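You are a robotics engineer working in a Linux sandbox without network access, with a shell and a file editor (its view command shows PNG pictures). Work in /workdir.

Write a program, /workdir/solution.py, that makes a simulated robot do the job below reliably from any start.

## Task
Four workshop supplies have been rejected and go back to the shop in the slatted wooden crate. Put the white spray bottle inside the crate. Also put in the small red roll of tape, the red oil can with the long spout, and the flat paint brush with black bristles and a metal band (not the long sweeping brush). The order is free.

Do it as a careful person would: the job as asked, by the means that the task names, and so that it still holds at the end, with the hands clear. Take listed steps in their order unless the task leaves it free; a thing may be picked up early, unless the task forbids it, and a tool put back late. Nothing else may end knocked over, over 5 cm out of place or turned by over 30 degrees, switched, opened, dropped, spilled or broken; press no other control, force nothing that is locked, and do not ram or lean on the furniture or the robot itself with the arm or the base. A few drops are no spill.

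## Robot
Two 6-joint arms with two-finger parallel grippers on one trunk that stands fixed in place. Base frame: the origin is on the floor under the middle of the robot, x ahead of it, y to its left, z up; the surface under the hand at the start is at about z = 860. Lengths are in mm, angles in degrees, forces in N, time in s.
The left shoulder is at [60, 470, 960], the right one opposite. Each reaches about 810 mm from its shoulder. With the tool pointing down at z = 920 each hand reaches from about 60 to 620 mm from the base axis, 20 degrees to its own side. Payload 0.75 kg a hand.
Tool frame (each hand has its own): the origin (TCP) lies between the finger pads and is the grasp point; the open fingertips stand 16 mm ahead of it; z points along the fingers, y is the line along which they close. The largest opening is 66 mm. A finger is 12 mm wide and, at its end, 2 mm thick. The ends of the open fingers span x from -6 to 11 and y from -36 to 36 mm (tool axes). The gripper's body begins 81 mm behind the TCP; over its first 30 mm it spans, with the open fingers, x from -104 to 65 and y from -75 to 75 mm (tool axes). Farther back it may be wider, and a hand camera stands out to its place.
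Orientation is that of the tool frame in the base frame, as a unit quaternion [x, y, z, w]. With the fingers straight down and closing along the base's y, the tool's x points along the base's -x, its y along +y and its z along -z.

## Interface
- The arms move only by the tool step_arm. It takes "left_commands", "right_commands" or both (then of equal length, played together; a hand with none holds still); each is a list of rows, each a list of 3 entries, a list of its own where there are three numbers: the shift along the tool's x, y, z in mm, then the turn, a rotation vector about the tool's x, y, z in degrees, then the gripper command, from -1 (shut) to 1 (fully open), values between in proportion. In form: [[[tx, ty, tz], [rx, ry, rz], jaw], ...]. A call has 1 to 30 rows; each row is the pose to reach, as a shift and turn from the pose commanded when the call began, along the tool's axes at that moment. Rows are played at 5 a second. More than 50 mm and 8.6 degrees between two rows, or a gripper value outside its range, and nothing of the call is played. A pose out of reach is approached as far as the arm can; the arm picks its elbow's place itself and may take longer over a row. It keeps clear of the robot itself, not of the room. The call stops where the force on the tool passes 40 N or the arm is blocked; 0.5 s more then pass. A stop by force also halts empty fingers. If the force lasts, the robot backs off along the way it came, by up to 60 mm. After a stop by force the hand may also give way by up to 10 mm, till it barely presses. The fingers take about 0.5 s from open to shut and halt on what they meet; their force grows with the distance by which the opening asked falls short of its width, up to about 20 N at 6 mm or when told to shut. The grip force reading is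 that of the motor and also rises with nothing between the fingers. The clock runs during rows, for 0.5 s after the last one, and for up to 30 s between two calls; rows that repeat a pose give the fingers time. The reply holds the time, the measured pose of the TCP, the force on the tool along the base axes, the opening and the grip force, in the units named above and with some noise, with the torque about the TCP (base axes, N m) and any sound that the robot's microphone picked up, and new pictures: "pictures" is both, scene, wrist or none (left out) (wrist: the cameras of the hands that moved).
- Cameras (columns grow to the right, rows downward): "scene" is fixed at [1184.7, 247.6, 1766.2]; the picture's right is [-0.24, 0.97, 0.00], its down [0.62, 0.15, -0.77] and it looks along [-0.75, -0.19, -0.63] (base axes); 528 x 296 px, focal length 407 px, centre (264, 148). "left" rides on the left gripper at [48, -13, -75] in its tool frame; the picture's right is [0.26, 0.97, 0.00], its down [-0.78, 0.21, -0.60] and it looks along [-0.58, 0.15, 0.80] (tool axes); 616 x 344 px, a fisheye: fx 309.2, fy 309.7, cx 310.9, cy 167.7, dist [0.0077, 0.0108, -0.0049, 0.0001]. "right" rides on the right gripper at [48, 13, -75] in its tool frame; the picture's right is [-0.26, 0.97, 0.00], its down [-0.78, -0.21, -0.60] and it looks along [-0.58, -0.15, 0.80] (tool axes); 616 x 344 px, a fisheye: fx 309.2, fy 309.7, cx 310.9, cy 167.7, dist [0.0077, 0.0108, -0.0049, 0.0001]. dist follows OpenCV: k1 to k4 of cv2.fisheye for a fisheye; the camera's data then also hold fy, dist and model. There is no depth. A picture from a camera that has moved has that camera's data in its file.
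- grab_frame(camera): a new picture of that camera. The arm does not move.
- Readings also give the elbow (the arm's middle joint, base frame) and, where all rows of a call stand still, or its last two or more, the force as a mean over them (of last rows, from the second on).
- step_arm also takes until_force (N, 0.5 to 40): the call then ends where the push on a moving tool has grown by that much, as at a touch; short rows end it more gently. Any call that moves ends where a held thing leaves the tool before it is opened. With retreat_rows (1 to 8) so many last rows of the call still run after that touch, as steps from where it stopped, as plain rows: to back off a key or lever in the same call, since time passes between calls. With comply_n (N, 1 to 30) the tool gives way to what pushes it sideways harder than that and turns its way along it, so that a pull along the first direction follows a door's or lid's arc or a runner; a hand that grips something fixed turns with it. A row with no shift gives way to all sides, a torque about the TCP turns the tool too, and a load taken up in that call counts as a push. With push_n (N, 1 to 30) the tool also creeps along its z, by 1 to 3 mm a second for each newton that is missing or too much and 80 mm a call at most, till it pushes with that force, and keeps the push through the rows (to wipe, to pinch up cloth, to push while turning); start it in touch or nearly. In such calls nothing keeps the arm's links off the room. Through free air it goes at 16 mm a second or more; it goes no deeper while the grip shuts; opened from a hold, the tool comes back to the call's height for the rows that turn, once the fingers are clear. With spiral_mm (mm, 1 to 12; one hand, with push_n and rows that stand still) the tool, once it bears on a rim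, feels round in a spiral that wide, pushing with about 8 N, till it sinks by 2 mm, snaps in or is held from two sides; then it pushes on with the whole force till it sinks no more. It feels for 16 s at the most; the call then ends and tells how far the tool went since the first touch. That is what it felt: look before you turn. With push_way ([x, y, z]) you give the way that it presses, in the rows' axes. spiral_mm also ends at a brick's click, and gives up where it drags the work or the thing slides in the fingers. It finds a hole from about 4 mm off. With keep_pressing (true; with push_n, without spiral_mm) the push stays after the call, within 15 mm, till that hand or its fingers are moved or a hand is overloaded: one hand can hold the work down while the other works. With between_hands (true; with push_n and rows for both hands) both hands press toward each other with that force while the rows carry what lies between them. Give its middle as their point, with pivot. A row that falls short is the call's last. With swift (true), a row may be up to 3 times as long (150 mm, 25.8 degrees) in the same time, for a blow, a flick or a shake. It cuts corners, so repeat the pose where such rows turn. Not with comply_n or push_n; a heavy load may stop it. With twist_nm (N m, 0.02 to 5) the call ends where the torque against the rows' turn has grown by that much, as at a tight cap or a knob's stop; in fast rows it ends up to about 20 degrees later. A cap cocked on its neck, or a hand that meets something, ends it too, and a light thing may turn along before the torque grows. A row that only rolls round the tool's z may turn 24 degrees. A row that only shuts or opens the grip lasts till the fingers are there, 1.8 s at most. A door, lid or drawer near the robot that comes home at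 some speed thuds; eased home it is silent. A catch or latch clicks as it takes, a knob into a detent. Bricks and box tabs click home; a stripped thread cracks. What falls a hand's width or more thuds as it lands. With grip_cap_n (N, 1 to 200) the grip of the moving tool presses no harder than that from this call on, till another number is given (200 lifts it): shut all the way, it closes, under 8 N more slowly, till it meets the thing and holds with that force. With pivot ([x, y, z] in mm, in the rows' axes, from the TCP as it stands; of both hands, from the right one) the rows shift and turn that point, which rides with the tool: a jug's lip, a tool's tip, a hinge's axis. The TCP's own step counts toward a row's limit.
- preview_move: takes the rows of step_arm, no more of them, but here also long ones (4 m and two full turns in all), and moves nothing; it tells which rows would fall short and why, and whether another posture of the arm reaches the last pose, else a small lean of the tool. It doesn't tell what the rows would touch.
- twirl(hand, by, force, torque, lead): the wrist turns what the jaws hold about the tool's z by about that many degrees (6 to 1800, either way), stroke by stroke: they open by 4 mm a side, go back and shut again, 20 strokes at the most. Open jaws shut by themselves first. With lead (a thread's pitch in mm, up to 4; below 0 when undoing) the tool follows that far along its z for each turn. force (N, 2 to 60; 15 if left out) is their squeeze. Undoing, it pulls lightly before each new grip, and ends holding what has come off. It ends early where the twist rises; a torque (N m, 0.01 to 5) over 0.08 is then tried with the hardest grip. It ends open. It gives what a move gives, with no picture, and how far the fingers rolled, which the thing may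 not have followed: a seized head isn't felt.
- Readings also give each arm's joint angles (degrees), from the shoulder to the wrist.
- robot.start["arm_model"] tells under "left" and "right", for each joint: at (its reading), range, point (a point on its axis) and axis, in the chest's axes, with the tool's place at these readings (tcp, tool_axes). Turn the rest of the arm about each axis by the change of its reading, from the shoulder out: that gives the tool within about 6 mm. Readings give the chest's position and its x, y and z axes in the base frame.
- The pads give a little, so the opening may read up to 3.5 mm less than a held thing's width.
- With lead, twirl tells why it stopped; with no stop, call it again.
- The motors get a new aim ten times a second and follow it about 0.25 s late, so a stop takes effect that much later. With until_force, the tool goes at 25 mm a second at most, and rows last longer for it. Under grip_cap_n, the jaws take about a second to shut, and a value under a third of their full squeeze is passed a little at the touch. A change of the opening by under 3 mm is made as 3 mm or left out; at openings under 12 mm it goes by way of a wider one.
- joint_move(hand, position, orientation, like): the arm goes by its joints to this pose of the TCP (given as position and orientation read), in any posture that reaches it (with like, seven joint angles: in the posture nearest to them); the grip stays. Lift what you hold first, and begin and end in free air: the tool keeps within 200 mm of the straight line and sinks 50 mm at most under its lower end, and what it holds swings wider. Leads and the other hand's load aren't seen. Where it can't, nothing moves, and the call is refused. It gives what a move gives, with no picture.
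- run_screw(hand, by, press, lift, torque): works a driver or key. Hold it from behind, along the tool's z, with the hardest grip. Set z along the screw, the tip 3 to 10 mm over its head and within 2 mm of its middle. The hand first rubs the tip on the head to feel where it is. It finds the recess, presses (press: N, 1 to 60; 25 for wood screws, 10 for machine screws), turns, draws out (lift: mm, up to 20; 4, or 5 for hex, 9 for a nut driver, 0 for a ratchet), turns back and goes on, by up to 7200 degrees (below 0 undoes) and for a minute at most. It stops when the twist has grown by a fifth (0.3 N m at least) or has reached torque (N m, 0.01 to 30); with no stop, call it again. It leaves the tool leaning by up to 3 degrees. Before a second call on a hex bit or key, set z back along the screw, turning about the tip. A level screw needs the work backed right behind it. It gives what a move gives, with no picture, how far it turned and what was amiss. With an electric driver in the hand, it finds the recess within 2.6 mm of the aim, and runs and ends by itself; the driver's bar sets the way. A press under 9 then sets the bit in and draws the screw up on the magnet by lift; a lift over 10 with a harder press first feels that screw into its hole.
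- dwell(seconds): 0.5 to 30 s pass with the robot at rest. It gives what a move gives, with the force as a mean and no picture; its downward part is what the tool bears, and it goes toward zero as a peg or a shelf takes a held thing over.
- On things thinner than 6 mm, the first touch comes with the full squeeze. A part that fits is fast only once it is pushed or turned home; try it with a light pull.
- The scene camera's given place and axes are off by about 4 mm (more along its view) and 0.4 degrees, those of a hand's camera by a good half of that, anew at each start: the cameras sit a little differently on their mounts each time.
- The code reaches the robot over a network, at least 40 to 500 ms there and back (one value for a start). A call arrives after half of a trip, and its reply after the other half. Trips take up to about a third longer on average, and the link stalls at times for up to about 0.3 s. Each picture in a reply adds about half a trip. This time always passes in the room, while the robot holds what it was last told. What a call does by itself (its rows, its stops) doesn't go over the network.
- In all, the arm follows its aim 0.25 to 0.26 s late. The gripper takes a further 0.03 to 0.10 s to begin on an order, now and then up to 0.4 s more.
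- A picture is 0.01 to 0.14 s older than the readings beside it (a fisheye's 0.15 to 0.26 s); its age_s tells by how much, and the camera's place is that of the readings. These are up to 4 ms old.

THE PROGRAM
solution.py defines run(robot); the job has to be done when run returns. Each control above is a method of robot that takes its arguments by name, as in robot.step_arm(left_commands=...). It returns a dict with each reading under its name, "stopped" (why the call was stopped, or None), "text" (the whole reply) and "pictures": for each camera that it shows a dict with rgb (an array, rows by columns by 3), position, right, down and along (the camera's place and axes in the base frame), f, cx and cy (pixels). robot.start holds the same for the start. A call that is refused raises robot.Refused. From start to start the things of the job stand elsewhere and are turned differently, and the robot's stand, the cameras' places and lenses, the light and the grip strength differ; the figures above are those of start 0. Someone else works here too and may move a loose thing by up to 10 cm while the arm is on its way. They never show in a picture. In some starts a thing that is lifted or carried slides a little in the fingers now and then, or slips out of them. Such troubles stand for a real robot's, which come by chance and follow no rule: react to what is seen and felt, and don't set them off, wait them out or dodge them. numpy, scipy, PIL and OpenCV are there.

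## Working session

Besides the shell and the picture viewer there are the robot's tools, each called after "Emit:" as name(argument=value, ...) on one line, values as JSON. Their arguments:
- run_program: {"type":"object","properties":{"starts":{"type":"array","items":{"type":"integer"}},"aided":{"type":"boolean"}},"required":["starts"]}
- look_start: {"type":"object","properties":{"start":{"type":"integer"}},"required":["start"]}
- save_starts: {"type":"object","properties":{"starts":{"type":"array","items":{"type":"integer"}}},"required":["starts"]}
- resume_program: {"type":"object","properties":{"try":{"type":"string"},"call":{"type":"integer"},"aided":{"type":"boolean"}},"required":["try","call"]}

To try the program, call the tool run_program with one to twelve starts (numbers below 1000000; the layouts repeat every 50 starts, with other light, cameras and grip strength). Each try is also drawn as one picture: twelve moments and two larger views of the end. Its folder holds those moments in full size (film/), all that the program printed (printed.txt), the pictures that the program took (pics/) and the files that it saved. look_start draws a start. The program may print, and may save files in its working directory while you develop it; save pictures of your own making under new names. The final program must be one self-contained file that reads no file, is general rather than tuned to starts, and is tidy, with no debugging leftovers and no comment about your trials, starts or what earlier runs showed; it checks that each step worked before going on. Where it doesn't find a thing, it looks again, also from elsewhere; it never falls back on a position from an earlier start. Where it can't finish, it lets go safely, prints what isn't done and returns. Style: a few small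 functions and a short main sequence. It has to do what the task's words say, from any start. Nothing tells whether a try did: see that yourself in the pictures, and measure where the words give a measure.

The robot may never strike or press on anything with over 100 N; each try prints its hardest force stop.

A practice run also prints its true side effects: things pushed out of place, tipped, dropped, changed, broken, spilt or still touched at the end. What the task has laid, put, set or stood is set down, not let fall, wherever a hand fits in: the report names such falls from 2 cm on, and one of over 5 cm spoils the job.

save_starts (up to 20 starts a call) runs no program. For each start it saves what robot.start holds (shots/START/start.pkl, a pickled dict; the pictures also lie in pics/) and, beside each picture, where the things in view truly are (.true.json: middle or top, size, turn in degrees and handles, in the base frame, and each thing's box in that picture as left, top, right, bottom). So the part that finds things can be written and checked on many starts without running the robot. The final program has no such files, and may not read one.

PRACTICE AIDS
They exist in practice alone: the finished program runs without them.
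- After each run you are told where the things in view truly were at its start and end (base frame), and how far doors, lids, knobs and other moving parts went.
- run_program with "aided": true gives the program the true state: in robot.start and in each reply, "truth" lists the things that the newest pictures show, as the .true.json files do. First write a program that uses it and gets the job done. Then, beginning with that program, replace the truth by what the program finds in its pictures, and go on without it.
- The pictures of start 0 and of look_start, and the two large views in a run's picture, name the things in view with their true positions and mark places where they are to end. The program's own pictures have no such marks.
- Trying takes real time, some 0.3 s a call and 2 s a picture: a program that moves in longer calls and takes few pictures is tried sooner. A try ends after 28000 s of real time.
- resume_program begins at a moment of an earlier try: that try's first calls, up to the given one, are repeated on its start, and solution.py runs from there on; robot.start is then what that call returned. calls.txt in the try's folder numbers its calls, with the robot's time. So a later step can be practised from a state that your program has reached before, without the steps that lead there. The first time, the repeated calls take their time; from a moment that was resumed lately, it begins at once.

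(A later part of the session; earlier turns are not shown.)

```bash
cd /workdir && cat src/60_job*; cat dev/aid2.py
```

```text
VIEWPOINTS = np.array([(0, -5, 68, 0, 117, 0), (37, -4, 68, 0, 116, 82), (6, -25, 72, 18, 104, 118),
                       (13, 24, 34, 0, 118, 105), (-52, 22, 24, 30, 116, 60), (-33, 22, 32, -10, 108, 30),
                       (-60, 12, 44, 10, 105, -30), (-52, 22, 24, -30, 116, -60), (-35, 11, 34, 10, 106, -133),
                       (-20, -4, 51, -30, 114, -111), (-21, -29, 86, -21, 105, -37)], float)
MIRROR = {"left": 1, "right": (-1, 1, 1, -1, 1, -1)}
HOME = VIEWPOINTS[0]
PATIENCE = 9


def tour(arm, viewpoints):
    """Takes a picture from each of these postures, high above the bench, and comes home."""
    views, arm.opening = [], WIDEST
    for joints in viewpoints:
        arm.follow(np.array([arm.joints, joints]), 30)
        views.append(arm.look())
    arm.follow(np.array([arm.joints, HOME]), 30)
    return views


def check_held(arm, thing, grip):
    if not max(4, grip.width - 8) < arm.width < grip.width + 12:
        raise Mishap(f"the {thing.name} is not in the fingers")


class Job:
    """What is known of the bench, and the steps of the job."""

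    def __init__(self, robot):
        self.robot, self.things = robot, make_things()
        self.arms = [Arm(robot, side) for side in SHOULDERS]
        self.crate, self.clutter, self.views, self.scene_seat = None, None, [], np.eye(4)
        self.random = np.random.default_rng(0)

    def waiting(self):
        return [thing for thing in self.things if not (thing.packed and thing.seen) and thing.tries < PATIENCE]

    def others(self, thing):
        return [other for other in self.things if other is not thing and other.pose is not None]

    def space(self, arm, without=None):
        return Space(arm.base, self.crate, [self.clutter] + [other.body() for other in self.others(without)])

    def arm_for(self, thing):
        return self.arms[int(thing.pose[1, 3] < self.crate[1, 3])]

    def scene(self):
        view = View(self.robot.grab_frame(camera="scene")["pictures"]["scene"])
        view.pose = self.scene_seat @ view.pose
        return view

    def go_home(self, arm):
        if self.crate is not None and np.abs(arm.joints - HOME).max() > 5:
            arm.follow(route(self.space(arm), arm.joints, HOME, arm.opening, RIM + 90))

    def survey(self):
        """Looks over the bench with both hands, from other places each time, and finds what is on it."""
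        for thing in self.waiting():
            thing.tries += 2 * (not thing.seen and bool(self.views))
        for arm in self.arms:
            self.go_home(arm)
        viewpoints = VIEWPOINTS + self.random.uniform(-1, 1, VIEWPOINTS.shape) * (5, 0, 0, 5, 0, 15) * bool(self.views)
        tours = [tour(arm, viewpoints * MIRROR[arm.side]) for arm in self.arms]
        self.views = sum(tours, [])
        self.align(tours)
        views = self.views + [self.scene()]
        for thing in sorted(self.things, key=lambda thing: -len(thing.solid)):
            self.locate(thing, views, np.inf)
        self.clutter = find_clutter(self.views, self.crate, [thing.body() for thing in self.others(None)])

    def align(self, tours):
        """Calibrates the arms, and moves their frames and the scene camera's so that all see the crate in one place."""
        crates = []
        for arm, views in zip(self.arms, tours):
            score, crate = find_crate(views, calibrate(arm, views))
            log("S", arm.side, round(score, 2), (arm.stand @ inv(arm.base) @ crate)[:3, 3], arm.offsets)  # DEV
            if score < 1.3:
                raise Mishap("the crate is not plainly in sight")
            crates.append(crate)
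        middle = np.mean(crates, axis=0)
        self.crate = placed(np.r_[middle[:2, 3], np.degrees(np.arctan2(middle[1, 0], middle[0, 0]))])
        for arm, crate in zip(self.arms, crates):
            arm.base = self.crate @ inv(crate) @ arm.base
        for view in self.views:
            view.place()
        offset = placed(crate_offset(self.scene(), self.crate), 0)
        self.scene_seat = self.crate @ inv(self.crate @ offset) @ self.scene_seat
        dev_crate(self)  # DEV

    def search(self, thing, views, reach):
        """Looks for a thing within reach of its believed place, passing over patches that belong to the others."""
        marks = [other.pose @ other.middle for other in self.others(thing)]
        guesses = [] if thing.pose is None else [thing.pose]

        def allowed(spot):
            return (100 < spot[0] < 690 and all(apart(spot, mark) > 42 for mark in marks)
                    and all(apart(spot, guess @ thing.middle) < reach for guess in guesses))

        return Finder(thing, self.crate).find(views, allowed, guesses)

    def locate(self, thing, views, reach):
        """Takes the thing's place from these views, if at least two of them show it."""
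        pose, sightings = self.search(thing, views, reach)
        dev_found(self, "locate", thing, views, pose)  # DEV
        if len(sightings) > 1:
            thing.pose, thing.packed = pose, depth_inside(self.crate, pose[:3, 3]) > 0
        thing.seen = len(sightings) > 1 or thing.seen and thing.packed

    def watch(self, arm, thing):
        """Checks on the way to a thing that it is still there, and takes a flat thing's exact place."""
        finder, views = Finder(thing, self.crate), [arm.look(), self.scene()]
        pose, sightings = self.search(thing, views, 150)
        dev_found(self, "watch", thing, views, pose)  # DEV
        fit, area = finder.agreement(views[0], thing.pose)
        if sightings and apart(pose[:3, 3], thing.pose[:3, 3]) > 12 and finder.fit(views, thing.pose) < 0.6 * finder.fit(views, pose):
            thing.pose = pose
            raise Mishap(f"the {thing.name} has been moved")
        if not sightings and area > 1500 and fit < 0:
            raise Mishap(f"the {thing.name} is gone from its place")
        if not thing.upright and fit > max(0.3 * area, 800):
            thing.pose = finder.refine(views[:1], thing.pose, 6)

    def watch_crate(self):
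        offset = crate_offset(self.scene(), self.crate)
        log("C", offset, crate_offset.info.round(2).tolist())  # DEV
        if np.hypot(*offset[:2]) > 20:
            for thing in self.things:
                thing.seen = False
            raise Mishap("the crate has been moved")

    def plan(self, arm, thing):
        """Plans a carry into the crate that leaves room for the tall things, or first one that turns the thing on the bench."""
        kept, packed = [], [other.body() for other in self.others(thing) if other.packed]
        for other in self.others(thing):
            if other.upright and not other.packed:
                kept.append(moved(choose(other, Space(self.arm_for(other).base, self.crate, packed), kept).spot, other.solid))
        space = self.space(arm, thing)
        plan = choose(thing, space, kept, thing.pose)
        dev_plan("direct", thing, plan)  # DEV
        if plan.cost > 1.4 and thing.tries < PATIENCE - 3:
            ideal = choose(thing, space, kept)
            dev_plan("ideal", thing, ideal)  # DEV
            if ideal.cost < plan.cost - 0.5:
                turning = choose(thing, space, (), thing.pose, ideal.hold)
                dev_plan("turning", thing, turning)  # DEV
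                plan = min(plan, turning, key=lambda each: each.cost)
        if plan.cost > 20:
            raise Mishap(f"there is no room to take the {thing.name} to the crate")
        return plan

    def take(self, arm, thing, plan):
        """Goes to the thing, looking twice on the way, and grips it. Gives the hold that it has got."""
        goal = to_joints(arm.base, thing.pose @ plan.hold @ shift(z=-STANDOFF))
        path = route(self.space(arm), arm.joints, goal, WIDEST, RIM + 90)
        halt = np.searchsorted(np.cumsum(travel(arm.base, path)), travel(arm.base, path).sum() - 110)
        for part in (path[:halt + 1], path[halt:]):
            if len(part) > 1:
                arm.follow(part)
                self.watch(arm, thing)
        arm.opening = plan.grip.opening
        arm.slide(thing.pose @ plan.hold @ shift(z=-15))
        arm.slide(thing.pose @ plan.hold)
        log("M at", arm.miss)  # DEV
        arm.grip(0)
        check_held(arm, thing, plan.grip)
        arm.load = float(thing.upright)
        return inv(thing.pose) @ arm.pose

    def bring(self, arm, thing, grip, hold, release):
        """Lifts the held thing, carries it over and lowers it. After a stop it starts afresh from where it is."""
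        for stops in range(3):
            try:
                goal = shift(z=6 * stops) @ release @ hold
                arm.slide(shift(z=40) @ arm.pose)
                check_held(arm, thing, grip)
                arm.follow(route(self.space(arm, thing), arm.joints, to_joints(arm.base, shift(z=25) @ goal),
                                 grip.width, RIM + grip.point[2] + 45, thing, hold))
                check_held(arm, thing, grip)
                arm.slide(goal)
                log("M down", arm.miss)  # DEV
                return
            except Stopped as stop:
                log("STOP", stop)  # DEV
                check_held(arm, thing, grip)
        raise Mishap(f"the way is blocked for the {thing.name}")

    def transfer(self, arm, thing, plan):
        """Takes a thing and lowers it onto the planned spot. One that cannot get there is put back."""
        hold = self.take(arm, thing, plan)
        try:
            self.watch_crate()
            self.bring(arm, thing, plan.grip, hold, plan.release)
        except Mishap:
            check_held(arm, thing, plan.grip)
            self.bring(arm, thing, plan.grip, hold, thing.pose)
            raise
        thing.pose, thing.packed = plan.spot, depth_inside(self.crate, plan.spot[:3, 3]) > 0

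    def withdraw(self, arm, thing, grip):
        """Lets go, backs out and looks where the thing is now, from the postures that show its place best."""
        arm.load = 0.0
        arm.grip(max(arm.opening, min(grip.width + 20, WIDEST)))
        arm.slide(shift(z=45) @ arm.pose)
        arm.grip(WIDEST)
        views = [arm.look()]
        self.go_home(arm)
        known = [view for view in self.views if view.arm is arm]
        best = sorted(known, key=lambda view: Finder(thing, self.crate).agreement(view, thing.pose)[1])[-3:]
        views += tour(arm, [view.joints + arm.offsets for view in known if view in best])
        self.locate(thing, views + [self.scene()], 150)

    def carry(self, thing):
        thing.tries, thing.seen = thing.tries + 1, False
        arm = self.arm_for(thing)
        plan = self.plan(arm, thing)
        try:
            self.transfer(arm, thing, plan)
        finally:
            self.withdraw(arm, thing, plan.grip)


def run(robot):
    job = Job(robot)
    while job.waiting():
        try:
            if all(thing.seen for thing in job.waiting()):
                job.carry(job.waiting()[0])
            else:
                job.survey()
        except (Mishap, robot.Refused) as trouble:
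            print("Setback:", trouble)
    for thing in job.things:
        state = "in the crate" if thing.seen else "set down in the crate, but could not be seen there"
        print(f"The {thing.name} is {state if thing.packed else 'NOT in the crate'}.")


import pickle, time, builtins
np.set_printoptions(precision=1, suppress=True, linewidth=220)
NAMES={'roll of tape':('insulating tape',0),'paint brush':('paint brush',0),'oil can':('oil can',28),'spray bottle':('spray bottle',3.5)}
LOGF=None
def log(*a):
    global LOGF
    LOGF=LOGF or open('log.txt','w')
    builtins.print(*a,file=LOGF,flush=True)
def print(*a):
    log('PRINT',*a); builtins.print(*a)
class Spy:
    def __init__(s,robot):
        s.r=robot; s.start=robot.start; s.Refused=robot.Refused; s.T={}; s.L=[]; s.note(robot.start); s.t=0
    def note(s,r):
        for t in r.get('truth') or []:
            o=s.T.get(t['name'])
            if t['name'] in [v[0] for v in NAMES.values()]+['wooden crate'] and (not o or np.abs(np.subtract(t['centre'],o['centre'])).max()>2):
                log('T',t['name'],t['centre'],t['yaw'],t.get('tilt'),t['foot_top_z'])
            s.T[t['name']]=t
    def __getattr__(s,name):
        def call(**kw):
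            r=getattr(s.r,name)(**kw); s.L.append((name,kw,r))
            side=kw.get('hand') or ('left' if 'left_commands' in kw else 'right')
            if name=='dwell': pass
            elif side+'_position' in r:
                log('   #%d'%len(s.L),name,side,len(kw.get(side+'_commands',[])),'t',r['time'],'p',np.array(r[side+'_position']),'f',np.array(r[side+'_force']),'w',r[side+'_grip_width'],r[side+'_finger_force'],r['stopped'] or '',[l for l in r['text'].split('\n') if 'sound' in l or 'heard' in l] or '')
            else: log('   #%d'%len(s.L),name,kw)
            s.note(r)
            return r
        return call
    def save(s): pickle.dump((s.start,s.L),open('log.pkl','wb'))
def true_pose(T,name):
    k,dx=NAMES[name]; t=T[k]; return shift(*t['centre'][:2],t['foot_top_z'][0])@turn('z',t['yaw'])@shift(dx)
def true_crate(T):
    t=T['wooden crate']; return shift(*t['centre'][:2],860)@turn('z',(t['yaw']+90)%180-90)
def yaw(P): return np.degrees(np.arctan2(P[1,0],P[0,0]))
def wrap(a): return (a+180)%360-180
def dev_crate(job):
    log('CRATE',job.crate[:2,3],'%.1f'%yaw(job.crate),'scene',(job.scene_seat@job.crate-job.crate)[:2,3],crate_offset.info.round(2).tolist(),'cpu %.0f'%time.process_time())
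def dev_found(job,tag,thing,views,pose):
    if pose is None: return log('F',tag,thing.name,None)
    T=job.robot.T; e=''
    if NAMES[thing.name][0] in T and 'wooden crate' in T:
        G=job.crate@inv(true_crate(T))@true_pose(T,thing.name); e='err %s %.0f'%((pose-G)[:2,3],wrap(yaw(pose)-yaw(G)))
    F=Finder(thing,job.crate); A=[F.agreement(v,pose) for v in views]
    log('F',tag,thing.name,pose[:3,3],'%.0f'%yaw(pose),e,'' if thing.pose is None else 'd %s'%(pose-thing.pose)[:2,3],'seen',len(F.sightings(views,pose)),'' if thing.pose is None or tag!='watch' else 'rel %.2f'%(F.fit(views,thing.pose)/(F.fit(views,pose)+1e-9)),
        ' '.join('%.2f/%d'%(f/a,a/100) if a>200 else '-' for f,a in (A if len(A)<5 else sorted(A,key=lambda x:-x[0])[:6])))
def dev_plan(tag,t,p):
    x,(g,s,r,f)=p.info
    log('P',tag,t.name,t.grips.index(p.grip),'cost %.2f'%p.cost,'gaps',g.round(),'strain %.0f'%s,x,'spot',p.spot[:2,3],'%.0f'%yaw(p.spot))
real_run=run
def run(robot):
    robot=Spy(robot)
    try: real_run(robot)
    except Exception as e:
        import traceback; log(traceback.format_exc()); print('crash',e)
    finally: log('cpu %.0f'%time.process_time()); robot.save()
```

```bash
cd /workdir && cat src/30_camera* src/35_find*
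```

```text
FINGER_OUTLINES = [[(0, 96), (226, 68), (228, 104), (116, 344), (0, 344)],
                   [(408, 112), (560, 210), (622, 220), (622, 344), (414, 344), (388, 145)]]


def camera_pose(picture):
    pose = shift(*picture["position"])
    pose[:3, :3] = Rotation.from_matrix(np.c_[picture["right"], picture["down"], picture["along"]]).as_matrix()
    return pose


class View:
    """A picture and where it was taken from: by an arm's hand camera with the fingers open, or by the scene camera."""

    def __init__(self, picture, arm=None):
        self.rgb, self.arm, self.pose = np.ascontiguousarray(picture["rgb"], np.uint8), arm, camera_pose(picture)
        self.focal = np.array([picture["f"], picture.get("fy", picture["f"])])
        self.centre = np.array([picture["cx"], picture["cy"]])
        self.angles = np.linspace(0, np.pi if arm else 1.4, 1000)
        self.radii = np.tan(self.angles)
        self.clear = np.ones(self.rgb.shape[:2], np.uint8)
        if arm:
            self.radii = self.angles * np.polyval([*picture["dist"][::-1], 1], np.minimum(self.angles, 1.3) ** 2)
            self.joints = to_joints(arm.stand, self.pose @ inv(arm.mount))
            self.place()
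            for outline in FINGER_OUTLINES:
                cv2.fillPoly(self.clear, [np.array([(u if arm.side == "left" else 621 - u, v) for u, v in outline])], 0)

    def place(self):
        """Takes the camera's pose from the arm's present calibration."""
        self.pose = self.arm.camera(self.joints)

    @cached_property
    def maps(self):
        return colour_maps(self)

    def pixels(self, points):
        local = (points - self.pose[:3, 3]) @ self.pose[:3, :3]
        across = np.hypot(local[..., 0], local[..., 1]) + 1e-9
        radius = np.interp(np.arctan2(across, local[..., 2]), self.angles, self.radii)
        return self.centre + self.focal * local[..., :2] * (radius / across)[..., None]

    def rays(self, pixels):
        """Unit directions in the camera's own axes."""
        flat = (pixels - self.centre) / self.focal
        radius = np.linalg.norm(flat, axis=-1, keepdims=True) + 1e-9
        angle = np.interp(radius, self.radii, self.angles)
        return np.concatenate([flat / radius * np.sin(angle), np.cos(angle)], -1)


def features(view):
    grey = cv2.resize(cv2.cvtColor(view.rgb, cv2.COLOR_RGB2GRAY), None, fx=2, fy=2, interpolation=cv2.INTER_CUBIC)
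    mask = cv2.erode(cv2.resize(view.clear, None, fx=2, fy=2), np.ones((13, 13)))
    keys, marks = cv2.SIFT_create(1500, contrastThreshold=0.012).detectAndCompute(grey, mask)
    return view.rays(np.array([key.pt for key in keys]) / 2 - 0.25), np.sqrt(marks / marks.sum(1, keepdims=True))


def matches(views):
    """For each feature seen twice: the two views' numbers and its ray in each."""
    found, numbers, rays = [features(view) for view in views], [], []
    for i, j in zip(*np.triu_indices(len(views), 1)):
        unlike = np.sqrt(np.maximum(2 - 2 * found[i][1] @ found[j][1].T, 0))
        best, (nearest, second) = unlike.argmin(1), np.partition(unlike, 1, axis=1)[:, :2].T
        sure = (nearest < 0.78 * second) & (unlike.argmin(0)[best] == np.arange(len(best)))
        numbers += [(i, j)] * sure.sum()
        rays.append(np.stack([found[i][0][sure], found[j][0][best[sure]]], 1))
    return np.array(numbers), np.concatenate(rays)


def calibrate(arm, views):
    """Finds the arm's joint offsets and its camera's seat so that the views agree. Gives the points that they agree on."""
    numbers, rays = matches(views)
    joints = np.array([view.joints for view in views])

    def sightlines(guess):
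        arm.offsets, arm.seat = guess[:6] * (0, 0.5, 0.5, 2.5, 2.5, 2.5), nudge(guess[6:] * (1.5, 1.5, 3, 0.25, 0.25, 0.25))
        poses = arm.camera(joints)[numbers]
        return *np.einsum("nkij,nkj->kni", poses[..., :3, :3], rays), poses[:, 0, :3, 3], poses[:, 1, :3, 3] - poses[:, 0, :3, 3]

    def misfits(guess):
        first, second, _, between = sightlines(guess)
        normal = np.cross(between, first + second)
        return views[0].focal[0] * ((first - second) * normal).sum(1) / np.linalg.norm(normal, axis=1)

    guess = np.zeros(12)
    for scale in (20, 12, 8, 5, 3, 2, 1.5, 1, 0.7, 0.7, 0.5, 0.5):
        weights = 0.5 / scale / (1 + (misfits(guess) / scale) ** 2)
        guess = least_squares(lambda v: np.r_[misfits(v) * weights, v], guess, max_nfev=3).x
    first, second, eyes, between = sightlines(guess)
    for view in views:
        view.place()
    normal = np.cross(first, second)
    points = eyes + first * ((np.cross(between, second) * normal).sum(1) / (normal * normal).sum(1))[:, None]
    return points[(np.abs(misfits(guess)) < 0.7) & (np.linalg.norm(normal, axis=1) > 0.25)]


def placed(spots, height=BENCH):
    """Poses from rows of x, y and yaw."""
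    return shift(spots[..., 0], spots[..., 1], height) @ turn("z", spots[..., 2])


def climb(score, spot, spread, rounds=14):
    """Random search about a spot, narrowing as it goes. Gives the best score and its spot."""
    random = np.random.default_rng(0)
    for scale in np.geomspace(1, 0.04, rounds):
        tries = spot + np.r_[np.zeros((1, len(spot))), random.normal(size=(31, len(spot)))] * spread * scale
        scores = score(tries)
        spot = tries[scores.argmax()]
    return scores.max(), spot


def edge_map(view, blur):
    """The direction of the edge at each pixel, doubled, as a complex number no longer than 1."""
    image = cv2.GaussianBlur(np.log(view.rgb + np.float32(12)), (0, 0), 0.7)
    slope = cv2.Sobel(image, -1, 0, 1) - 1j * cv2.Sobel(image, -1, 1, 0)
    edges = (slope ** 2).sum(-1) / ((np.abs(slope) ** 2).sum(-1) + 0.4) * cv2.erode(view.clear, np.ones((7, 7)))
    return gaussian_filter(edges, blur)


def rim_score(views, maps, crates, count):
    """For each pose of the crate: how well the edges of its rim lie along edges in the views."""
    along = np.linspace(-0.88, 0.88, count)[:, None]
    lines = [(x, 0, RIM - BENCH) + along * (0, 150, 0) for x in (-200, -191, 191, 200)]
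    lines += [(0, y, RIM - BENCH) + along * (200, 0, 0) for y in (-150, -141, 141, 150)]
    points, total = moved(crates[:, None], np.array(lines)), 0
    for view, edges in zip(views, maps):
        pixels = view.pixels(points)
        heading = np.gradient(pixels @ (1, 1j), axis=-1)
        found = map_coordinates(edges, [pixels[..., 1], pixels[..., 0]], order=1)
        total += (found * heading.conj() / heading).real.mean((1, 2))
    return total


def find_crate(views, points):
    """The crate's pose in the views, with the bench's level from its rim and from those points that lie on the bench."""
    def score(tries, maps, count):
        crates = shift(z=RIM) @ nudge(tries) @ shift(z=BENCH - RIM)
        heights = moved(inv(crates), low)[..., 2]
        return (rim_score(views, maps, crates, count) + 0.5 * np.mean(1 / (1 + (heights - 1) ** 2 / 9), axis=1)
                - ((tries[:, 2:5] / (6, 0.6, 0.6)) ** 2).sum(1) * 0.02)

    low = points[(np.abs(points[:, 2] - BENCH) < 15) & (points[:, 0] < 650)]
    low = low[::len(low) // 200 + 1]
    blurred, sharp = [edge_map(view, 2) for view in views], [edge_map(view, 0) for view in views]
    grid = np.mgrid[270:640:12, -190:170:12, 0:1, 0:1, 0:1, -24:25:4].reshape(6, -1).T.astype(float)
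    best = grid[np.argsort(-np.concatenate([score(part, blurred, 3) for part in np.array_split(grid, 10)]))[:8]]
    best = [climb(lambda tries: score(tries, sharp, 8), spot, (8, 8, 4, 0.4, 0.4, 1.5))[1] for spot in best]
    spot = max(best, key=lambda spot: score(spot[None], sharp, 30))
    total, spot = climb(lambda tries: score(tries, sharp, 30), spot, (3, 3, 2, 0.3, 0.3, 0.5), 40)
    return total, shift(z=RIM) @ nudge(spot) @ shift(z=BENCH - RIM)


def crate_offset(view, crate):
    """The shift and turn about its middle by which the crate seems displaced in one view, as x, y and yaw."""
    def score(tries):
        return rim_score([view], edges, crate @ placed(tries, 0), 20)

    edges = [edge_map(view, 0.5)]
    grid = np.mgrid[-112:113:4, -112:113:4, 0:1].reshape(3, -1).T.astype(float)
    crate_offset.info = np.r_[score(grid).max(), score(np.zeros((1, 3)))]  # DEV
    return climb(score, grid[score(grid).argmax()], (3, 3, 1))[1]


def colour_maps(view):
    """For each of COLOURS how well each pixel agrees with it, from -1 to 1. Colours are judged against the wood's."""
    image = cv2.GaussianBlur(view.rgb.astype(np.float32), (0, 0), 0.7) + 6
    r, g, b = np.moveaxis(image, -1, 0)
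    wood = np.median(np.r_[image[(r > 1.14 * g) & (g > 1.14 * b) & (view.clear > 0)], [(140, 106, 74)] * 200], axis=0)
    r, g, b = np.moveaxis(np.log(image / wood), -1, 0)
    tint, cool = r - g + 0.45 * (b - g), b - r
    red, green = (tint - 0.22) / 0.12, (-tint - 0.13) / 0.08
    grey = np.minimum((cool - 0.2 * g - 0.22) / 0.12, -red)
    white = np.min([(cool - 0.17) / 0.1, (g + 0.1) / 0.2, -green], axis=0)
    black = np.minimum((cool - 0.6 * g - 0.45) / 0.2, -red)
    maps = np.clip([red, -red, -red, green, white, np.maximum(white, green), grey, black, 0 * r], -1, 1)
    return (maps * view.clear).astype(np.float16)


def hidden(crate, eye, points):
    """Which of the points lie behind a wall of the crate, seen from the eye."""
    to_rim = np.clip((RIM - points[:, 2:]) / np.maximum(eye[2] - points[:, 2:], 1), 0, 1)
    inside = depth_inside(crate, points + np.linspace(0, 1, 8)[:, None, None] * to_rim * (eye - points)) > -4
    return inside.any(0) & ~inside.all(0)


def find_clutter(views, crate, bodies):
    """Points just above the bench that look grey or black from all sides: small parts, and the floor beyond the edge."""
    grid = np.moveaxis(np.mgrid[130:700:5, -750:750:5, BENCH + 7:BENCH + 60:16], 0, -1)
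    points, votes, voters = grid.reshape(-1, 3), 0, 0
    for view in views:
        pixels = view.pixels(points).T[::-1]
        grey = np.maximum(view.maps[COLOURS.index("grey")], view.maps[COLOURS.index("black")]).astype(float)
        sees = map_coordinates(view.clear, pixels, order=0) * ~hidden(crate, view.pose[:3, 3], points)
        votes, voters = votes + sees * map_coordinates(grey, pixels, order=1), voters + sees
    filled = ((voters > 2) & (votes > 0.5 * voters)).reshape(grid.shape[:3])
    wide = cv2.dilate(cv2.erode(np.uint8(filled.any(2)), np.ones((5, 5))), np.ones((11, 11)))
    filled[wide > 0, 1:] = False
    points = grid[filled]
    beside = cloud(body * (1, 1, 0) for body in bodies).query(points * (1, 1, 0))[0]
    return points[(beside > 16) & (depth_inside(crate, points) < -20)]


class Finder:
    """Finds one thing by drawing its shape into views and comparing the colours."""

    def __init__(self, thing, crate):
        self.thing, self.crate = thing, crate

    def drawn(self, view, pose):
        """The pixels that the thing would cover at this pose: their colours' numbers, rows and columns."""
        corners, eye = moved(pose, self.thing.pieces), view.pose[:3, 3]
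        centres, outlines = corners.mean(1), view.pixels(corners)
        low = np.maximum(outlines.min((0, 1)), 0).astype(int)
        size = np.minimum(outlines.max((0, 1)) + 2, view.clear.shape[::-1]).astype(int) - low
        canvas = np.zeros(np.maximum(size[::-1], 0), np.uint8)
        if canvas.size:
            outlines = np.int32((outlines - low) * 8)
            inks = (self.thing.colours + 1) * ~hidden(self.crate, eye, centres)
            for piece in np.argsort(-np.linalg.norm(centres - eye, axis=1).round(), kind="stable"):
                cv2.fillConvexPoly(canvas, cv2.convexHull(outlines[piece]), int(inks[piece]), shift=3)
        rows, columns = np.nonzero(canvas)
        return canvas[rows, columns] - 1, rows + low[1], columns + low[0]

    def agreement(self, view, pose):
        """In square mm, the area of the thing that agrees with the view less that which doesn't, and all its area in sight."""
        colours, rows, columns = self.drawn(view, pose)
        scale = np.sum((pose @ self.thing.middle - view.pose[:, 3]) ** 2) / view.focal.prod()
        weights = scale * COLOUR_WEIGHTS[colours] * view.clear[rows, columns]
        return max(weights @ view.maps[colours, rows, columns], -0.2 * weights.sum()), weights.sum()

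    def fit(self, views, pose):
        return sum(self.agreement(view, pose)[0] for view in views)

    def sightings(self, views, pose):
        """Those of the views that plainly show the thing at this pose."""
        agreements = [self.agreement(view, pose) for view in views]
        return [view for view, (fit, area) in zip(views, agreements) if fit > max(0.45 * area, 900)]

    def refine(self, views, pose, step):
        def at(v):
            return pose @ shift(v[0], v[1]) @ turn("z", v[2] * (not self.thing.round))

        options = dict(initial_simplex=(np.eye(4, 3) - 0.25) * step, xatol=step / 15, fatol=np.inf, maxfev=70)
        return at(minimize(lambda v: -self.fit(views, at(v)), np.zeros(3), method="Nelder-Mead", options=options).x)

    def blobs(self, view):
        """For each blob of the thing's telling colour: where it lies, and the thing's poses there at every turn."""
        _, _, stats, centres = cv2.connectedComponentsWithStats((view.maps[self.thing.mark] > 0).astype(np.uint8))
        for ray in view.rays(centres[1:][stats[1:, cv2.CC_STAT_AREA] > 20]) @ view.pose[:3, :3].T:
            spot = view.pose[:3, 3] + ray * (BENCH + self.thing.middle[2] - view.pose[2, 3]) / min(ray[2], -0.01)
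            spot[2] = FLOOR if depth_inside(self.crate, spot) > 0 else BENCH
            yield spot, shift(*spot) @ turn("z", np.arange(0, 360, 20)) @ shift(*-self.thing.middle[:2])

    def find(self, views, allowed, guesses=()):
        """The pose that fits the views best with the thing's mark at an allowed place, and the views that show it there."""
        def fit(pose):
            return self.fit(views, pose) if allowed(pose @ self.thing.middle) else -np.inf

        poses = [max(turned, key=lambda pose: self.fit([view], pose))
                 for view in views for spot, turned in self.blobs(view) if allowed(spot)]
        poses = [self.refine(views, pose, 16) for pose in sorted(poses, key=fit)[-3:]]
        poses = [max(pose @ turn("z", np.arange(0, 360, 10)), key=fit) for pose in sorted(poses, key=fit)[-1:]]
        poses = [self.refine(self.sightings(views, pose) or views, pose, 6) for pose in [*guesses, *poses]]
        pose = max(poses, key=fit, default=None)
        return pose, self.sightings(views, pose) if poses and fit(pose) > -np.inf else []
```

```bash
cd /workdir && cat dev/f5.py dev/plan7.py; grep -v '^   #' runs/011_start34/log.txt | cut -c1-220 | tail -50; grep -n -B3 -A3 'force\|block' runs/011_start34/log.txt | cut -c1-200 | tail -70
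```

```text
from vis0 import *
X=np.load('/tmp/fx.npy'); X=X[(np.abs(X[:,7:9])>.35).all(1)&(X[:,7:9]*X[:,13:15]>0).all(1)]; q,dq,F,W=X[:,:6],X[:,6:12],X[:,18:21],X[:,21].astype(int); print(len(X),np.bincount(W))
wr=(to_forearm(np.eye(4),*q[:,:3].T)@shift(z=FOREARM))[:,:3,3]; u=wr/np.linalg.norm(wr,axis=1,keepdims=True); Fr=(F*u).sum(1); Ft=np.linalg.norm(F-Fr[:,None]*u,axis=1)
tcp=to_tool(np.eye(4),q)[:,:3,3]; Ls=(tcp[:,0]*np.cos(np.radians(q[:,0]))+tcp[:,1]*np.sin(np.radians(q[:,0])))/1000; Le=Ls-.306*np.sin(np.radians(q[:,1]))
def model(p):
    w=np.array([0,p[0],p[1]])[W]; s=.303*np.sin(np.radians(q[:,2]/2)); g=s/(s**6+p[2]**6)**(1/3)
    te=w*Le+np.sign(dq[:,2])*(p[3]+p[4]*Le+p[7]*w*Le); ts=w*Ls+np.sign(dq[:,1])*(p[5]+p[6]*Ls+p[7]*w*Ls)
    return -g*(te-ts/2)
r=least_squares(lambda p:model(p)-Fr,[2.5,5,.09,1.3,2.8,.5,7,.2],loss='soft_l1'); np.set_printoptions(precision=3); print(r.x,np.std(r.fun)); np.set_printoptions(precision=1)
m=model(r.x)
for w in range(3):
  for se in (1,-1):
    for ss in (1,-1):
        k=(W==w)&(np.sign(dq[:,2])==se)&(np.sign(dq[:,1])==ss)&(q[:,2]<60)
        if k.sum(): print('load',w,'elbow',se,'shoulder',ss,k.sum(),'Fr',np.percentile(Fr[k],(0,50,100)),'model',np.percentile(m[k],(0,50,100)),'Ft',np.percentile(Ft[k],(50,100)))
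k=np.abs(m)>18
print({int(a):round(float((Fr[k&(X[:,22]==a)]/m[k&(X[:,22]==a)]).mean()),2) for a in np.unique(X[k,22])})
from vis0 import *
import vis0
B={k:shift(*v) for k,v in SHOULDERS.items()}
def show(t,p):
    x,(g,s,r,f)=p.info
    return '%s%d %4.1f %s'%(t.name[-3:],t.grips.index(p.grip),p.cost-np.exp(-g[-1]/10),np.r_[g[:-2].min(),g[-2]].round().astype(int))
vis0.KEEP=24
for n in map(int,sys.argv[1:]):
    T=lib0.truth(n); things=make_things(); things=[things[i] for i in (1,0,2,3)]; crate=true_crate(T); t0=time.time()
    for t in things: t.pose=true_pose(T,t.name); t.base=B['left' if t.pose[1,3]>crate[1,3] else 'right']
    want={}
    for t in things[2:]: want[t]=moved(choose(t,Space(t.base,crate,[]),want.values()).spot,t.solid)
    out=[]
    for t in things:
        want.pop(t,None); sp=Space(t.base,crate,[o for o in things if o is not t])
        p=choose(t,sp,want.values(),t.pose); st=' '
        if p.cost>1.4:
            i=choose(t,sp,want.values())
            if i.cost<p.cost-.5: p=i; st='*'
        t.pose=p.spot; out.append(st+show(t,p))
    print('%2d'%n,crate[:2,3],' | '.join(out),'%.0fs'%(time.time()-t0),flush=True)
T spray bottle [620.0, -117.0, 1059.0] 27.0 2 [923.0, 1196.0]
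STOP stopped in row 6 (right hand): the force on the tool passed its limit at 40 N (the readings are from after the stop); the commanded pose is now the measured one
T spray bottle [619.0, -118.0, 1066.0] 27.0 1 [930.0, 1203.0]
STOP stopped in row 3 (right hand): the force on the tool passed its limit at 40 N (the readings are from after the stop); the commanded pose is now the measured one
T spray bottle [615.0, -117.0, 1096.0] 27.0 3 [959.0, 1234.0]
STOP stopped in row 5 (right hand): the force on the tool passed its limit at 40 N (the readings are from after the stop); the commanded pose is now the measured one
STOP stopped in row 3 (right hand): the force on the tool passed its limit at 40 N (the readings are from after the stop); the commanded pose is now the measured one
STOP stopped in row 3 (right hand): the force on the tool passed its limit at 40 N (the readings are from after the stop); the commanded pose is now the measured one
T spray bottle [492.0, -43.0, 958.0] 68.0 63 [867.0, 1048.0]
T oil can [483.0, 10.0, 981.0] 167.0 35 [850.0, 1112.0]
T paint brush [473.0, -14.0, 880.0] -52.0 0 [872.0, 889.0]
T spray bottle [510.0, -100.0, 908.0] 85.0 87 [865.0, 951.0]
T oil can [529.0, -55.0, 920.0] 150.0 74 [821.0, 1020.0]
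T paint brush [472.0, -17.0, 885.0] -50.0 5 [866.0, 903.0]
gaps [64, 64, 64]
F locate spray bottle [ 448.1 -175.6  872. ] -21 err [-70.8 -81.7] -107 d [  9.7 116.9] seen 0  0.27/62 - - -0.20/52 -0.20/64
PRINT Setback: the way is blocked for the spray bottle
S left 3.29 [560.2 -27.9 854.9] [ 0.   0.3  0.1  3.6 -0.2 -2.9]
S right 3.07 [554.9 -41.6 862.7] [ 0.  -0.5  0.1 -1.4 -0.9  2.3]
CRATE [557.6 -34.8] 0.4 scene [5.4 8.5] [0.75, 0.75] cpu 101
F locate spray bottle [401.  835.2 860. ] 53 err [-118.3  930.7] -33 d [ -37.4 1127.6] seen 1  0.52/114 0.23/130 0.21/32 0.43/2 0.09/6 -
F locate oil can [550.4  30.2 872. ] -117 err [37.  70.3] 93 d [ 37.  -21.4] seen 5  0.82/68 0.71/73 0.52/69 0.48/71 0.37/83 0.26/78
F locate paint brush [576.2 -58.1 872. ] -65 err [ 95.7 -41.7] -16 d [ 85.5 -36.1] seen 4  0.64/56 0.68/53 0.64/28 0.51/35 0.03/64 -
F locate roll of tape [494.    8.5 872. ] 100 err [ 57.  109.2] 42 d [ 58.2 107.3] seen 0  0.33/34 0.36/30 0.29/32 0.27/31 0.20/31 0.03/29
S left 2.84 [560.3 -27.7 856.8] [ 0.   0.2  0.1  3.7 -0.2 -2.9]
S right 2.58 [554.1 -41.  862.7] [ 0.  -0.5  0.1 -1.3 -0.8  2.3]
CRATE [557.2 -34.4] 0.6 scene [5. 9.] [0.78, 0.78] cpu 120
F locate spray bottle [371.2 807.9 860. ] 119 err [-148.   903.2] 33 d [ -67.2 1100.4] seen 1  0.51/100 0.33/81 0.30/5 0.07/5 0.00/16 -
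F locate oil can [551.6  32.3 872. ] -113 err [38.6 72.1] 96 d [1.2 2.1] seen 5  0.64/82 0.58/81 0.57/70 0.48/71 0.31/86 0.70/21
F locate paint brush [586.2 -48.4 872. ] -67 err [106.2 -32.2] -18 d [10.   9.6] seen 1  0.64/57 0.37/53 0.36/43 0.21/60 0.33/26 0.06/59
F locate roll of tape [482.6   8.8 872. ] 60 err [ 45.7 109.4] 1 d [ 46.8 107.5] seen 0  0.34/34 0.31/31 0.16/20 0.21/15 0.14/15 -
S left 2.73 [559.9 -25.9 856.4] [ 0.   0.2  0.2  3.7 -0.2 -3. ]
S right 2.91 [554.5 -40.1 861.1] [ 0.  -0.3 -0.  -1.3 -0.8  2.3]
CRATE [557.2 -33. ] 0.6 scene [ 5.  10.5] [0.77, 0.77] cpu 139
F locate spray bottle [401.7 785.4 860. ] 54 err [-117.5  879.4] -32 d [ -36.7 1077.9] seen 0  0.27/127 0.39/71 0.23/6 - - -
F locate oil can [554.2  29.3 872. ] -124 err [41.2 67.8] 85 d [ 2.6 -3. ] seen 4  0.72/73 0.66/70 0.44/84 0.49/69 0.41/71 0.74/22
F locate paint brush [575.8 -54.3 872. ] -69 err [ 95.9 -39.4] -19 d [-0.3  3.8] seen 4  0.61/58 0.73/39 0.49/36 0.51/28 0.09/65 0.05/51
F locate roll of tape [514.4 -17.2 872. ] 20 err [77.5 82.1] -39 d [78.5 81.5] seen 0  0.39/31 0.32/34 0.32/31 0.29/31 0.11/31 -
S left 3.34 [558.7 -28.  855.4] [ 0.   0.3  0.1  3.6 -0.1 -2.8]
S right 3.1 [554.4 -40.7 861.8] [ 0.  -0.5  0.1 -1.2 -0.8  2.2]
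CRATE [556.6 -34.4] 0.5 scene [4.4 8.9] [0.76, 0.76] cpu 158
F locate spray bottle [261.8 785.3 860. ] 88 err [-256.6  880.5] 3 d [-176.6 1077.7] seen 0  0.29/172 0.18/105 0.16/4 - - -
F locate oil can [554.2  20.7 872. ] -127 err [41.8 60.4] 83 d [-0.  -8.6] seen 4  0.73/73 0.60/85 0.64/73 0.47/69 0.33/87 0.34/71
F locate paint brush [587.3 -55.7 872. ] -73 err [107.9 -39.6] -24 d [11.5 -1.4] seen 2  0.62/55 0.57/58 0.36/44 0.31/29 0.10/64 0.01/62
F locate roll of tape [488.    9.4 872. ] 80 err [ 51.9 109.8] 22 d [ 52.1 108.2] seen 0  0.38/32 0.33/33 0.27/11 0.11/16 0.08/19 -
PRINT The paint brush is in the crate.
PRINT The roll of tape is in the crate.
PRINT The oil can is in the crate.
PRINT The spray bottle is NOT in the crate.
cpu 169
319-T spray bottle [401.0, -163.0, 1277.0] 51.0 4 [1138.0, 1416.0]
320-   #295 step_arm right 19 t 536.8 p [ 621.2 -124.3 1130.4] f [ 1.1  1.5 -1.8] w 23.8 32.7  
321-T spray bottle [619.0, -121.0, 1021.0] 28.0 1 [884.0, 1157.0]
322:   #296 step_arm right 4 t 538.3 p [ 620.9 -124.  1116.7] f [-20.3 -13.  -12.6] w 23.8 32.9 stopped in row 4 (right hand): the force on the tool passed its limit at 40 N (the readings are from aft
323-T spray bottle [620.0, -118.0, 1007.0] 27.0 1 [872.0, 1142.0]
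324:STOP stopped in row 4 (right hand): the force on the tool passed its limit at 40 N (the readings are from after the stop); the commanded pose is now the measured one
325:   #297 step_arm right 6 t 540.5 p [ 618.8 -123.5 1168.7] f [-1.4 -1.2 -3.7] w 23.8 32.5 stopped in row 6 (right hand): the force on the tool passed its limit at 40 N (the readings are from after 
326-T spray bottle [620.0, -117.0, 1059.0] 27.0 2 [923.0, 1196.0]
327:STOP stopped in row 6 (right hand): the force on the tool passed its limit at 40 N (the readings are from after the stop); the commanded pose is now the measured one
328:   #298 step_arm right 6 t 541.7 p [ 618.1 -123.7 1176. ] f [ 1.2 -0.4 -2.4] w 23.8 32.5 stopped in row 3 (right hand): the force on the tool passed its limit at 40 N (the readings are from after 
329-T spray bottle [619.0, -118.0, 1066.0] 27.0 1 [930.0, 1203.0]
330:STOP stopped in row 3 (right hand): the force on the tool passed its limit at 40 N (the readings are from after the stop); the commanded pose is now the measured one
331:   #299 step_arm right 6 t 543.2 p [ 612.5 -125.6 1205.5] f [ 1.3  0.2 -1.4] w 23.8 33.2 stopped in row 5 (right hand): the force on the tool passed its limit at 40 N (the readings are from after 
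332-T spray bottle [615.0, -117.0, 1096.0] 27.0 3 [959.0, 1234.0]
333:STOP stopped in row 5 (right hand): the force on the tool passed its limit at 40 N (the readings are from after the stop); the commanded pose is now the measured one
334:   #300 step_arm right 6 t 544.3 p [ 611.8 -125.7 1204.8] f [3.5 1.7 2. ] w 23.8 33.4 stopped in row 3 (right hand): the force on the tool passed its limit at 40 N (the readings are from after the
335:STOP stopped in row 3 (right hand): the force on the tool passed its limit at 40 N (the readings are from after the stop); the commanded pose is now the measured one
336:   #301 step_arm right 6 t 545.3 p [ 611.6 -125.1 1203.3] f [ 2.4  1.  -1.6] w 23.8 33.4 stopped in row 3 (right hand): the force on the tool passed its limit at 40 N (the readings are from after 
337:STOP stopped in row 3 (right hand): the force on the tool passed its limit at 40 N (the readings are from after the stop); the commanded pose is now the measured one
338-   #302 step_arm right 3 t 547.3 p [ 611.9 -125.4 1200.3] f [-16.2 -12.2 -14.4] w 45.8 0.1  
339-T spray bottle [492.0, -43.0, 958.0] 68.0 63 [867.0, 1048.0]
340-T oil can [483.0, 10.0, 981.0] 167.0 35 [850.0, 1112.0]
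--
357-   #318 step_arm right 8 t 578.4 p [ 298.9 -467.7 1202.2] f [ -9.4   1.  -14.8] w 65.8 0.1  
358-   #319 grab_frame {'camera': 'scene'}
359-F locate spray bottle [ 448.1 -175.6  872. ] -21 err [-70.8 -81.7] -107 d [  9.7 116.9] seen 0  0.27/62 - - -0.20/52 -0.20/64
360:PRINT Setback: the way is blocked for the spray bottle
361-   #320 step_arm left 2 t 580.1 p [ 300.4  468.2 1202.2] f [ -8.2  -1.2 -12. ] w 65.5 0.0  
362-   #322 grab_frame {'camera': 'left'}
363-   #323 step_arm left 8 t 583.9 p [ 251.5  627.6 1197.5] f [2.5 1.  9.5] w 65.5 0.1  
```

```bash
cd /workdir/dev && cat vis0.py; OMP_NUM_THREADS=1 python f5.py
```

```text
import sys,time,glob,re; sys.path.insert(0,'/workdir/dev')
import lib0; from lib0 import load,sheet
for f in sorted(glob.glob('/workdir/src/[1-5]*.py')): exec(compile(open(f).read(),f,'exec'))
exec(open('/workdir/dev/aid.py').read())
Arm.anchor=lambda s: None
class Run:
    """views of an aided run, tagged by the log"""
    def __init__(s,d):
        s.n=int(d.split('start')[-1]); s.start=load(s.n); s.L=pickle.load(open(d+'/log.pkl','rb')); s.d=d
        s.arms={k:Arm(s,k) for k in SHOULDERS}; s.V=[]; T=dict(lib0.truth(s.n)); s.T0=None
        lines=open(d+'/log.txt').read().split('\n'); cur=None; name=None
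        for l in lines:
            m=re.match(r'   #(\d+) grab_frame',l)
            if l.startswith('P '): name=[k for k in NAMES if k in l][0]
            if m:
                _,kw,r=s.L[int(m[1])-1]; cam=kw['camera']; T=dict(T); T.update({t['name']:t for t in r.get('truth',[])})
                cur=View(r['pictures'][cam],s.arms.get(cam)); cur.T=T; cur.cam=cam; cur.name=name; cur.all=r.get('truth',[])
            elif cur and l.startswith('M '): cur.tag=l.split()[1]; s.V.append(cur); cur=None
    def tour(s,side):
        V=[v for v in s.V if v.tag=='tour' and v.cam==side]
        return [V[i] for i in (0,1,2,3,7,6,15,14,13,12,18)] if len(V)>20 else V
    def cal(s):
        import os
        f=s.d+'/cal2.pkl'
        if not os.path.exists(f):
            for k,a in s.arms.items():
                X=calibrate(a,s.tour(k)); sc,C=find_crate(s.tour(k),X); a.base=true_crate(s.tour(k)[0].T)@inv(C)@a.stand
            pickle.dump({k:(a.offsets,a.seat,a.base) for k,a in s.arms.items()},open(f,'wb'))
        for k,v in pickle.load(open(f,'rb')).items(): s.arms[k].offsets,s.arms[k].seat,s.arms[k].base=v
        for v in s.V:
            if v.arm: v.place()
        return s
def runs(*tags): return [d for t in tags for d in sorted(glob.glob('/workdir/runs/%s_*'%t),key=lambda d:int(d.split('start')[-1]))]
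def yaw(P): return np.degrees(np.arctan2(P[1,0],P[0,0]))
def wrap(a): return (a+180)%360-180
1417 [1301   73   43]
[ 0.816  2.335  0.074 -2.097  0.995 -0.745 -2.591 -0.266] 4.496359638766749
load 0 elbow 1 shoulder 1 58 Fr [-29.    3.8  23.1] model [4.1 5.1 9.3] Ft [ 3.4 10.7]
load 0 elbow 1 shoulder -1 258 Fr [-9.6 22.  31.7] model [11.3 22.6 29.6] Ft [5.  7.8]
load 0 elbow -1 shoulder 1 281 Fr [-35.4 -26.3   5.8] model [-31.3 -27.5 -14. ] Ft [2.7 6.6]
load 0 elbow -1 shoulder -1 3 Fr [-6.2 -5.1 -4.8] model [-7.6 -4.8 -4.4] Ft [8.  8.2]
load 1 elbow 1 shoulder 1 26 Fr [-30.4   3.7  22.7] model [2.7 4.  6.8] Ft [1.  2.4]
load 1 elbow 1 shoulder -1 4 Fr [20.5 28.2 33. ] model [18.5 26.  28.4] Ft [9.4 9.7]
load 1 elbow -1 shoulder 1 18 Fr [-34.1 -28.9  -8.9] model [-31.8 -29.2 -22.6] Ft [1.8 8.2]
load 1 elbow -1 shoulder -1 2 Fr [-3.5 -0.7  2.2] model [-11.4  -9.4  -7.3] Ft [7.8 9.5]
load 2 elbow 1 shoulder 1 15 Fr [-37.    1.2   6.5] model [1.3 3.5 6.1] Ft [1.5 4.1]
load 2 elbow 1 shoulder -1 6 Fr [24.6 31.5 33.5] model [24.5 30.2 32. ] Ft [ 6.2 12.9]
load 2 elbow -1 shoulder 1 14 Fr [-38.8 -32.5   7.7] model [-38.3 -33.6 -10.8] Ft [1.5 2.7]
{0: 0.78, 1: 0.96, 2: 1.17, 3: 1.01, 4: 1.03, 5: 1.07, 6: 0.75, 7: 0.95, 8: 0.93, 9: 0.85, 10: 1.01, 11: 1.17, 12: 0.99, 13: 0.9, 14: 0.99, 15: 0.99, 16: 0.54, 17: 1.04, 18: 0.91, 19: 0.93, 20: 0.94, 21: 0.8, 22: 1.05, 23: 0.95, 24: 0.89, 25: 0.93, 26: 1.06, 27: 0.97, 28: 1.02, 29: 0.83, 34: 0.94, 35: 0.92, 38: 1.1, 39: 1.1, 50: 1.03, 51: 1.0, 54: 0.99, 55: 0.93, 68: 1.0, 69: 0.84}
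```

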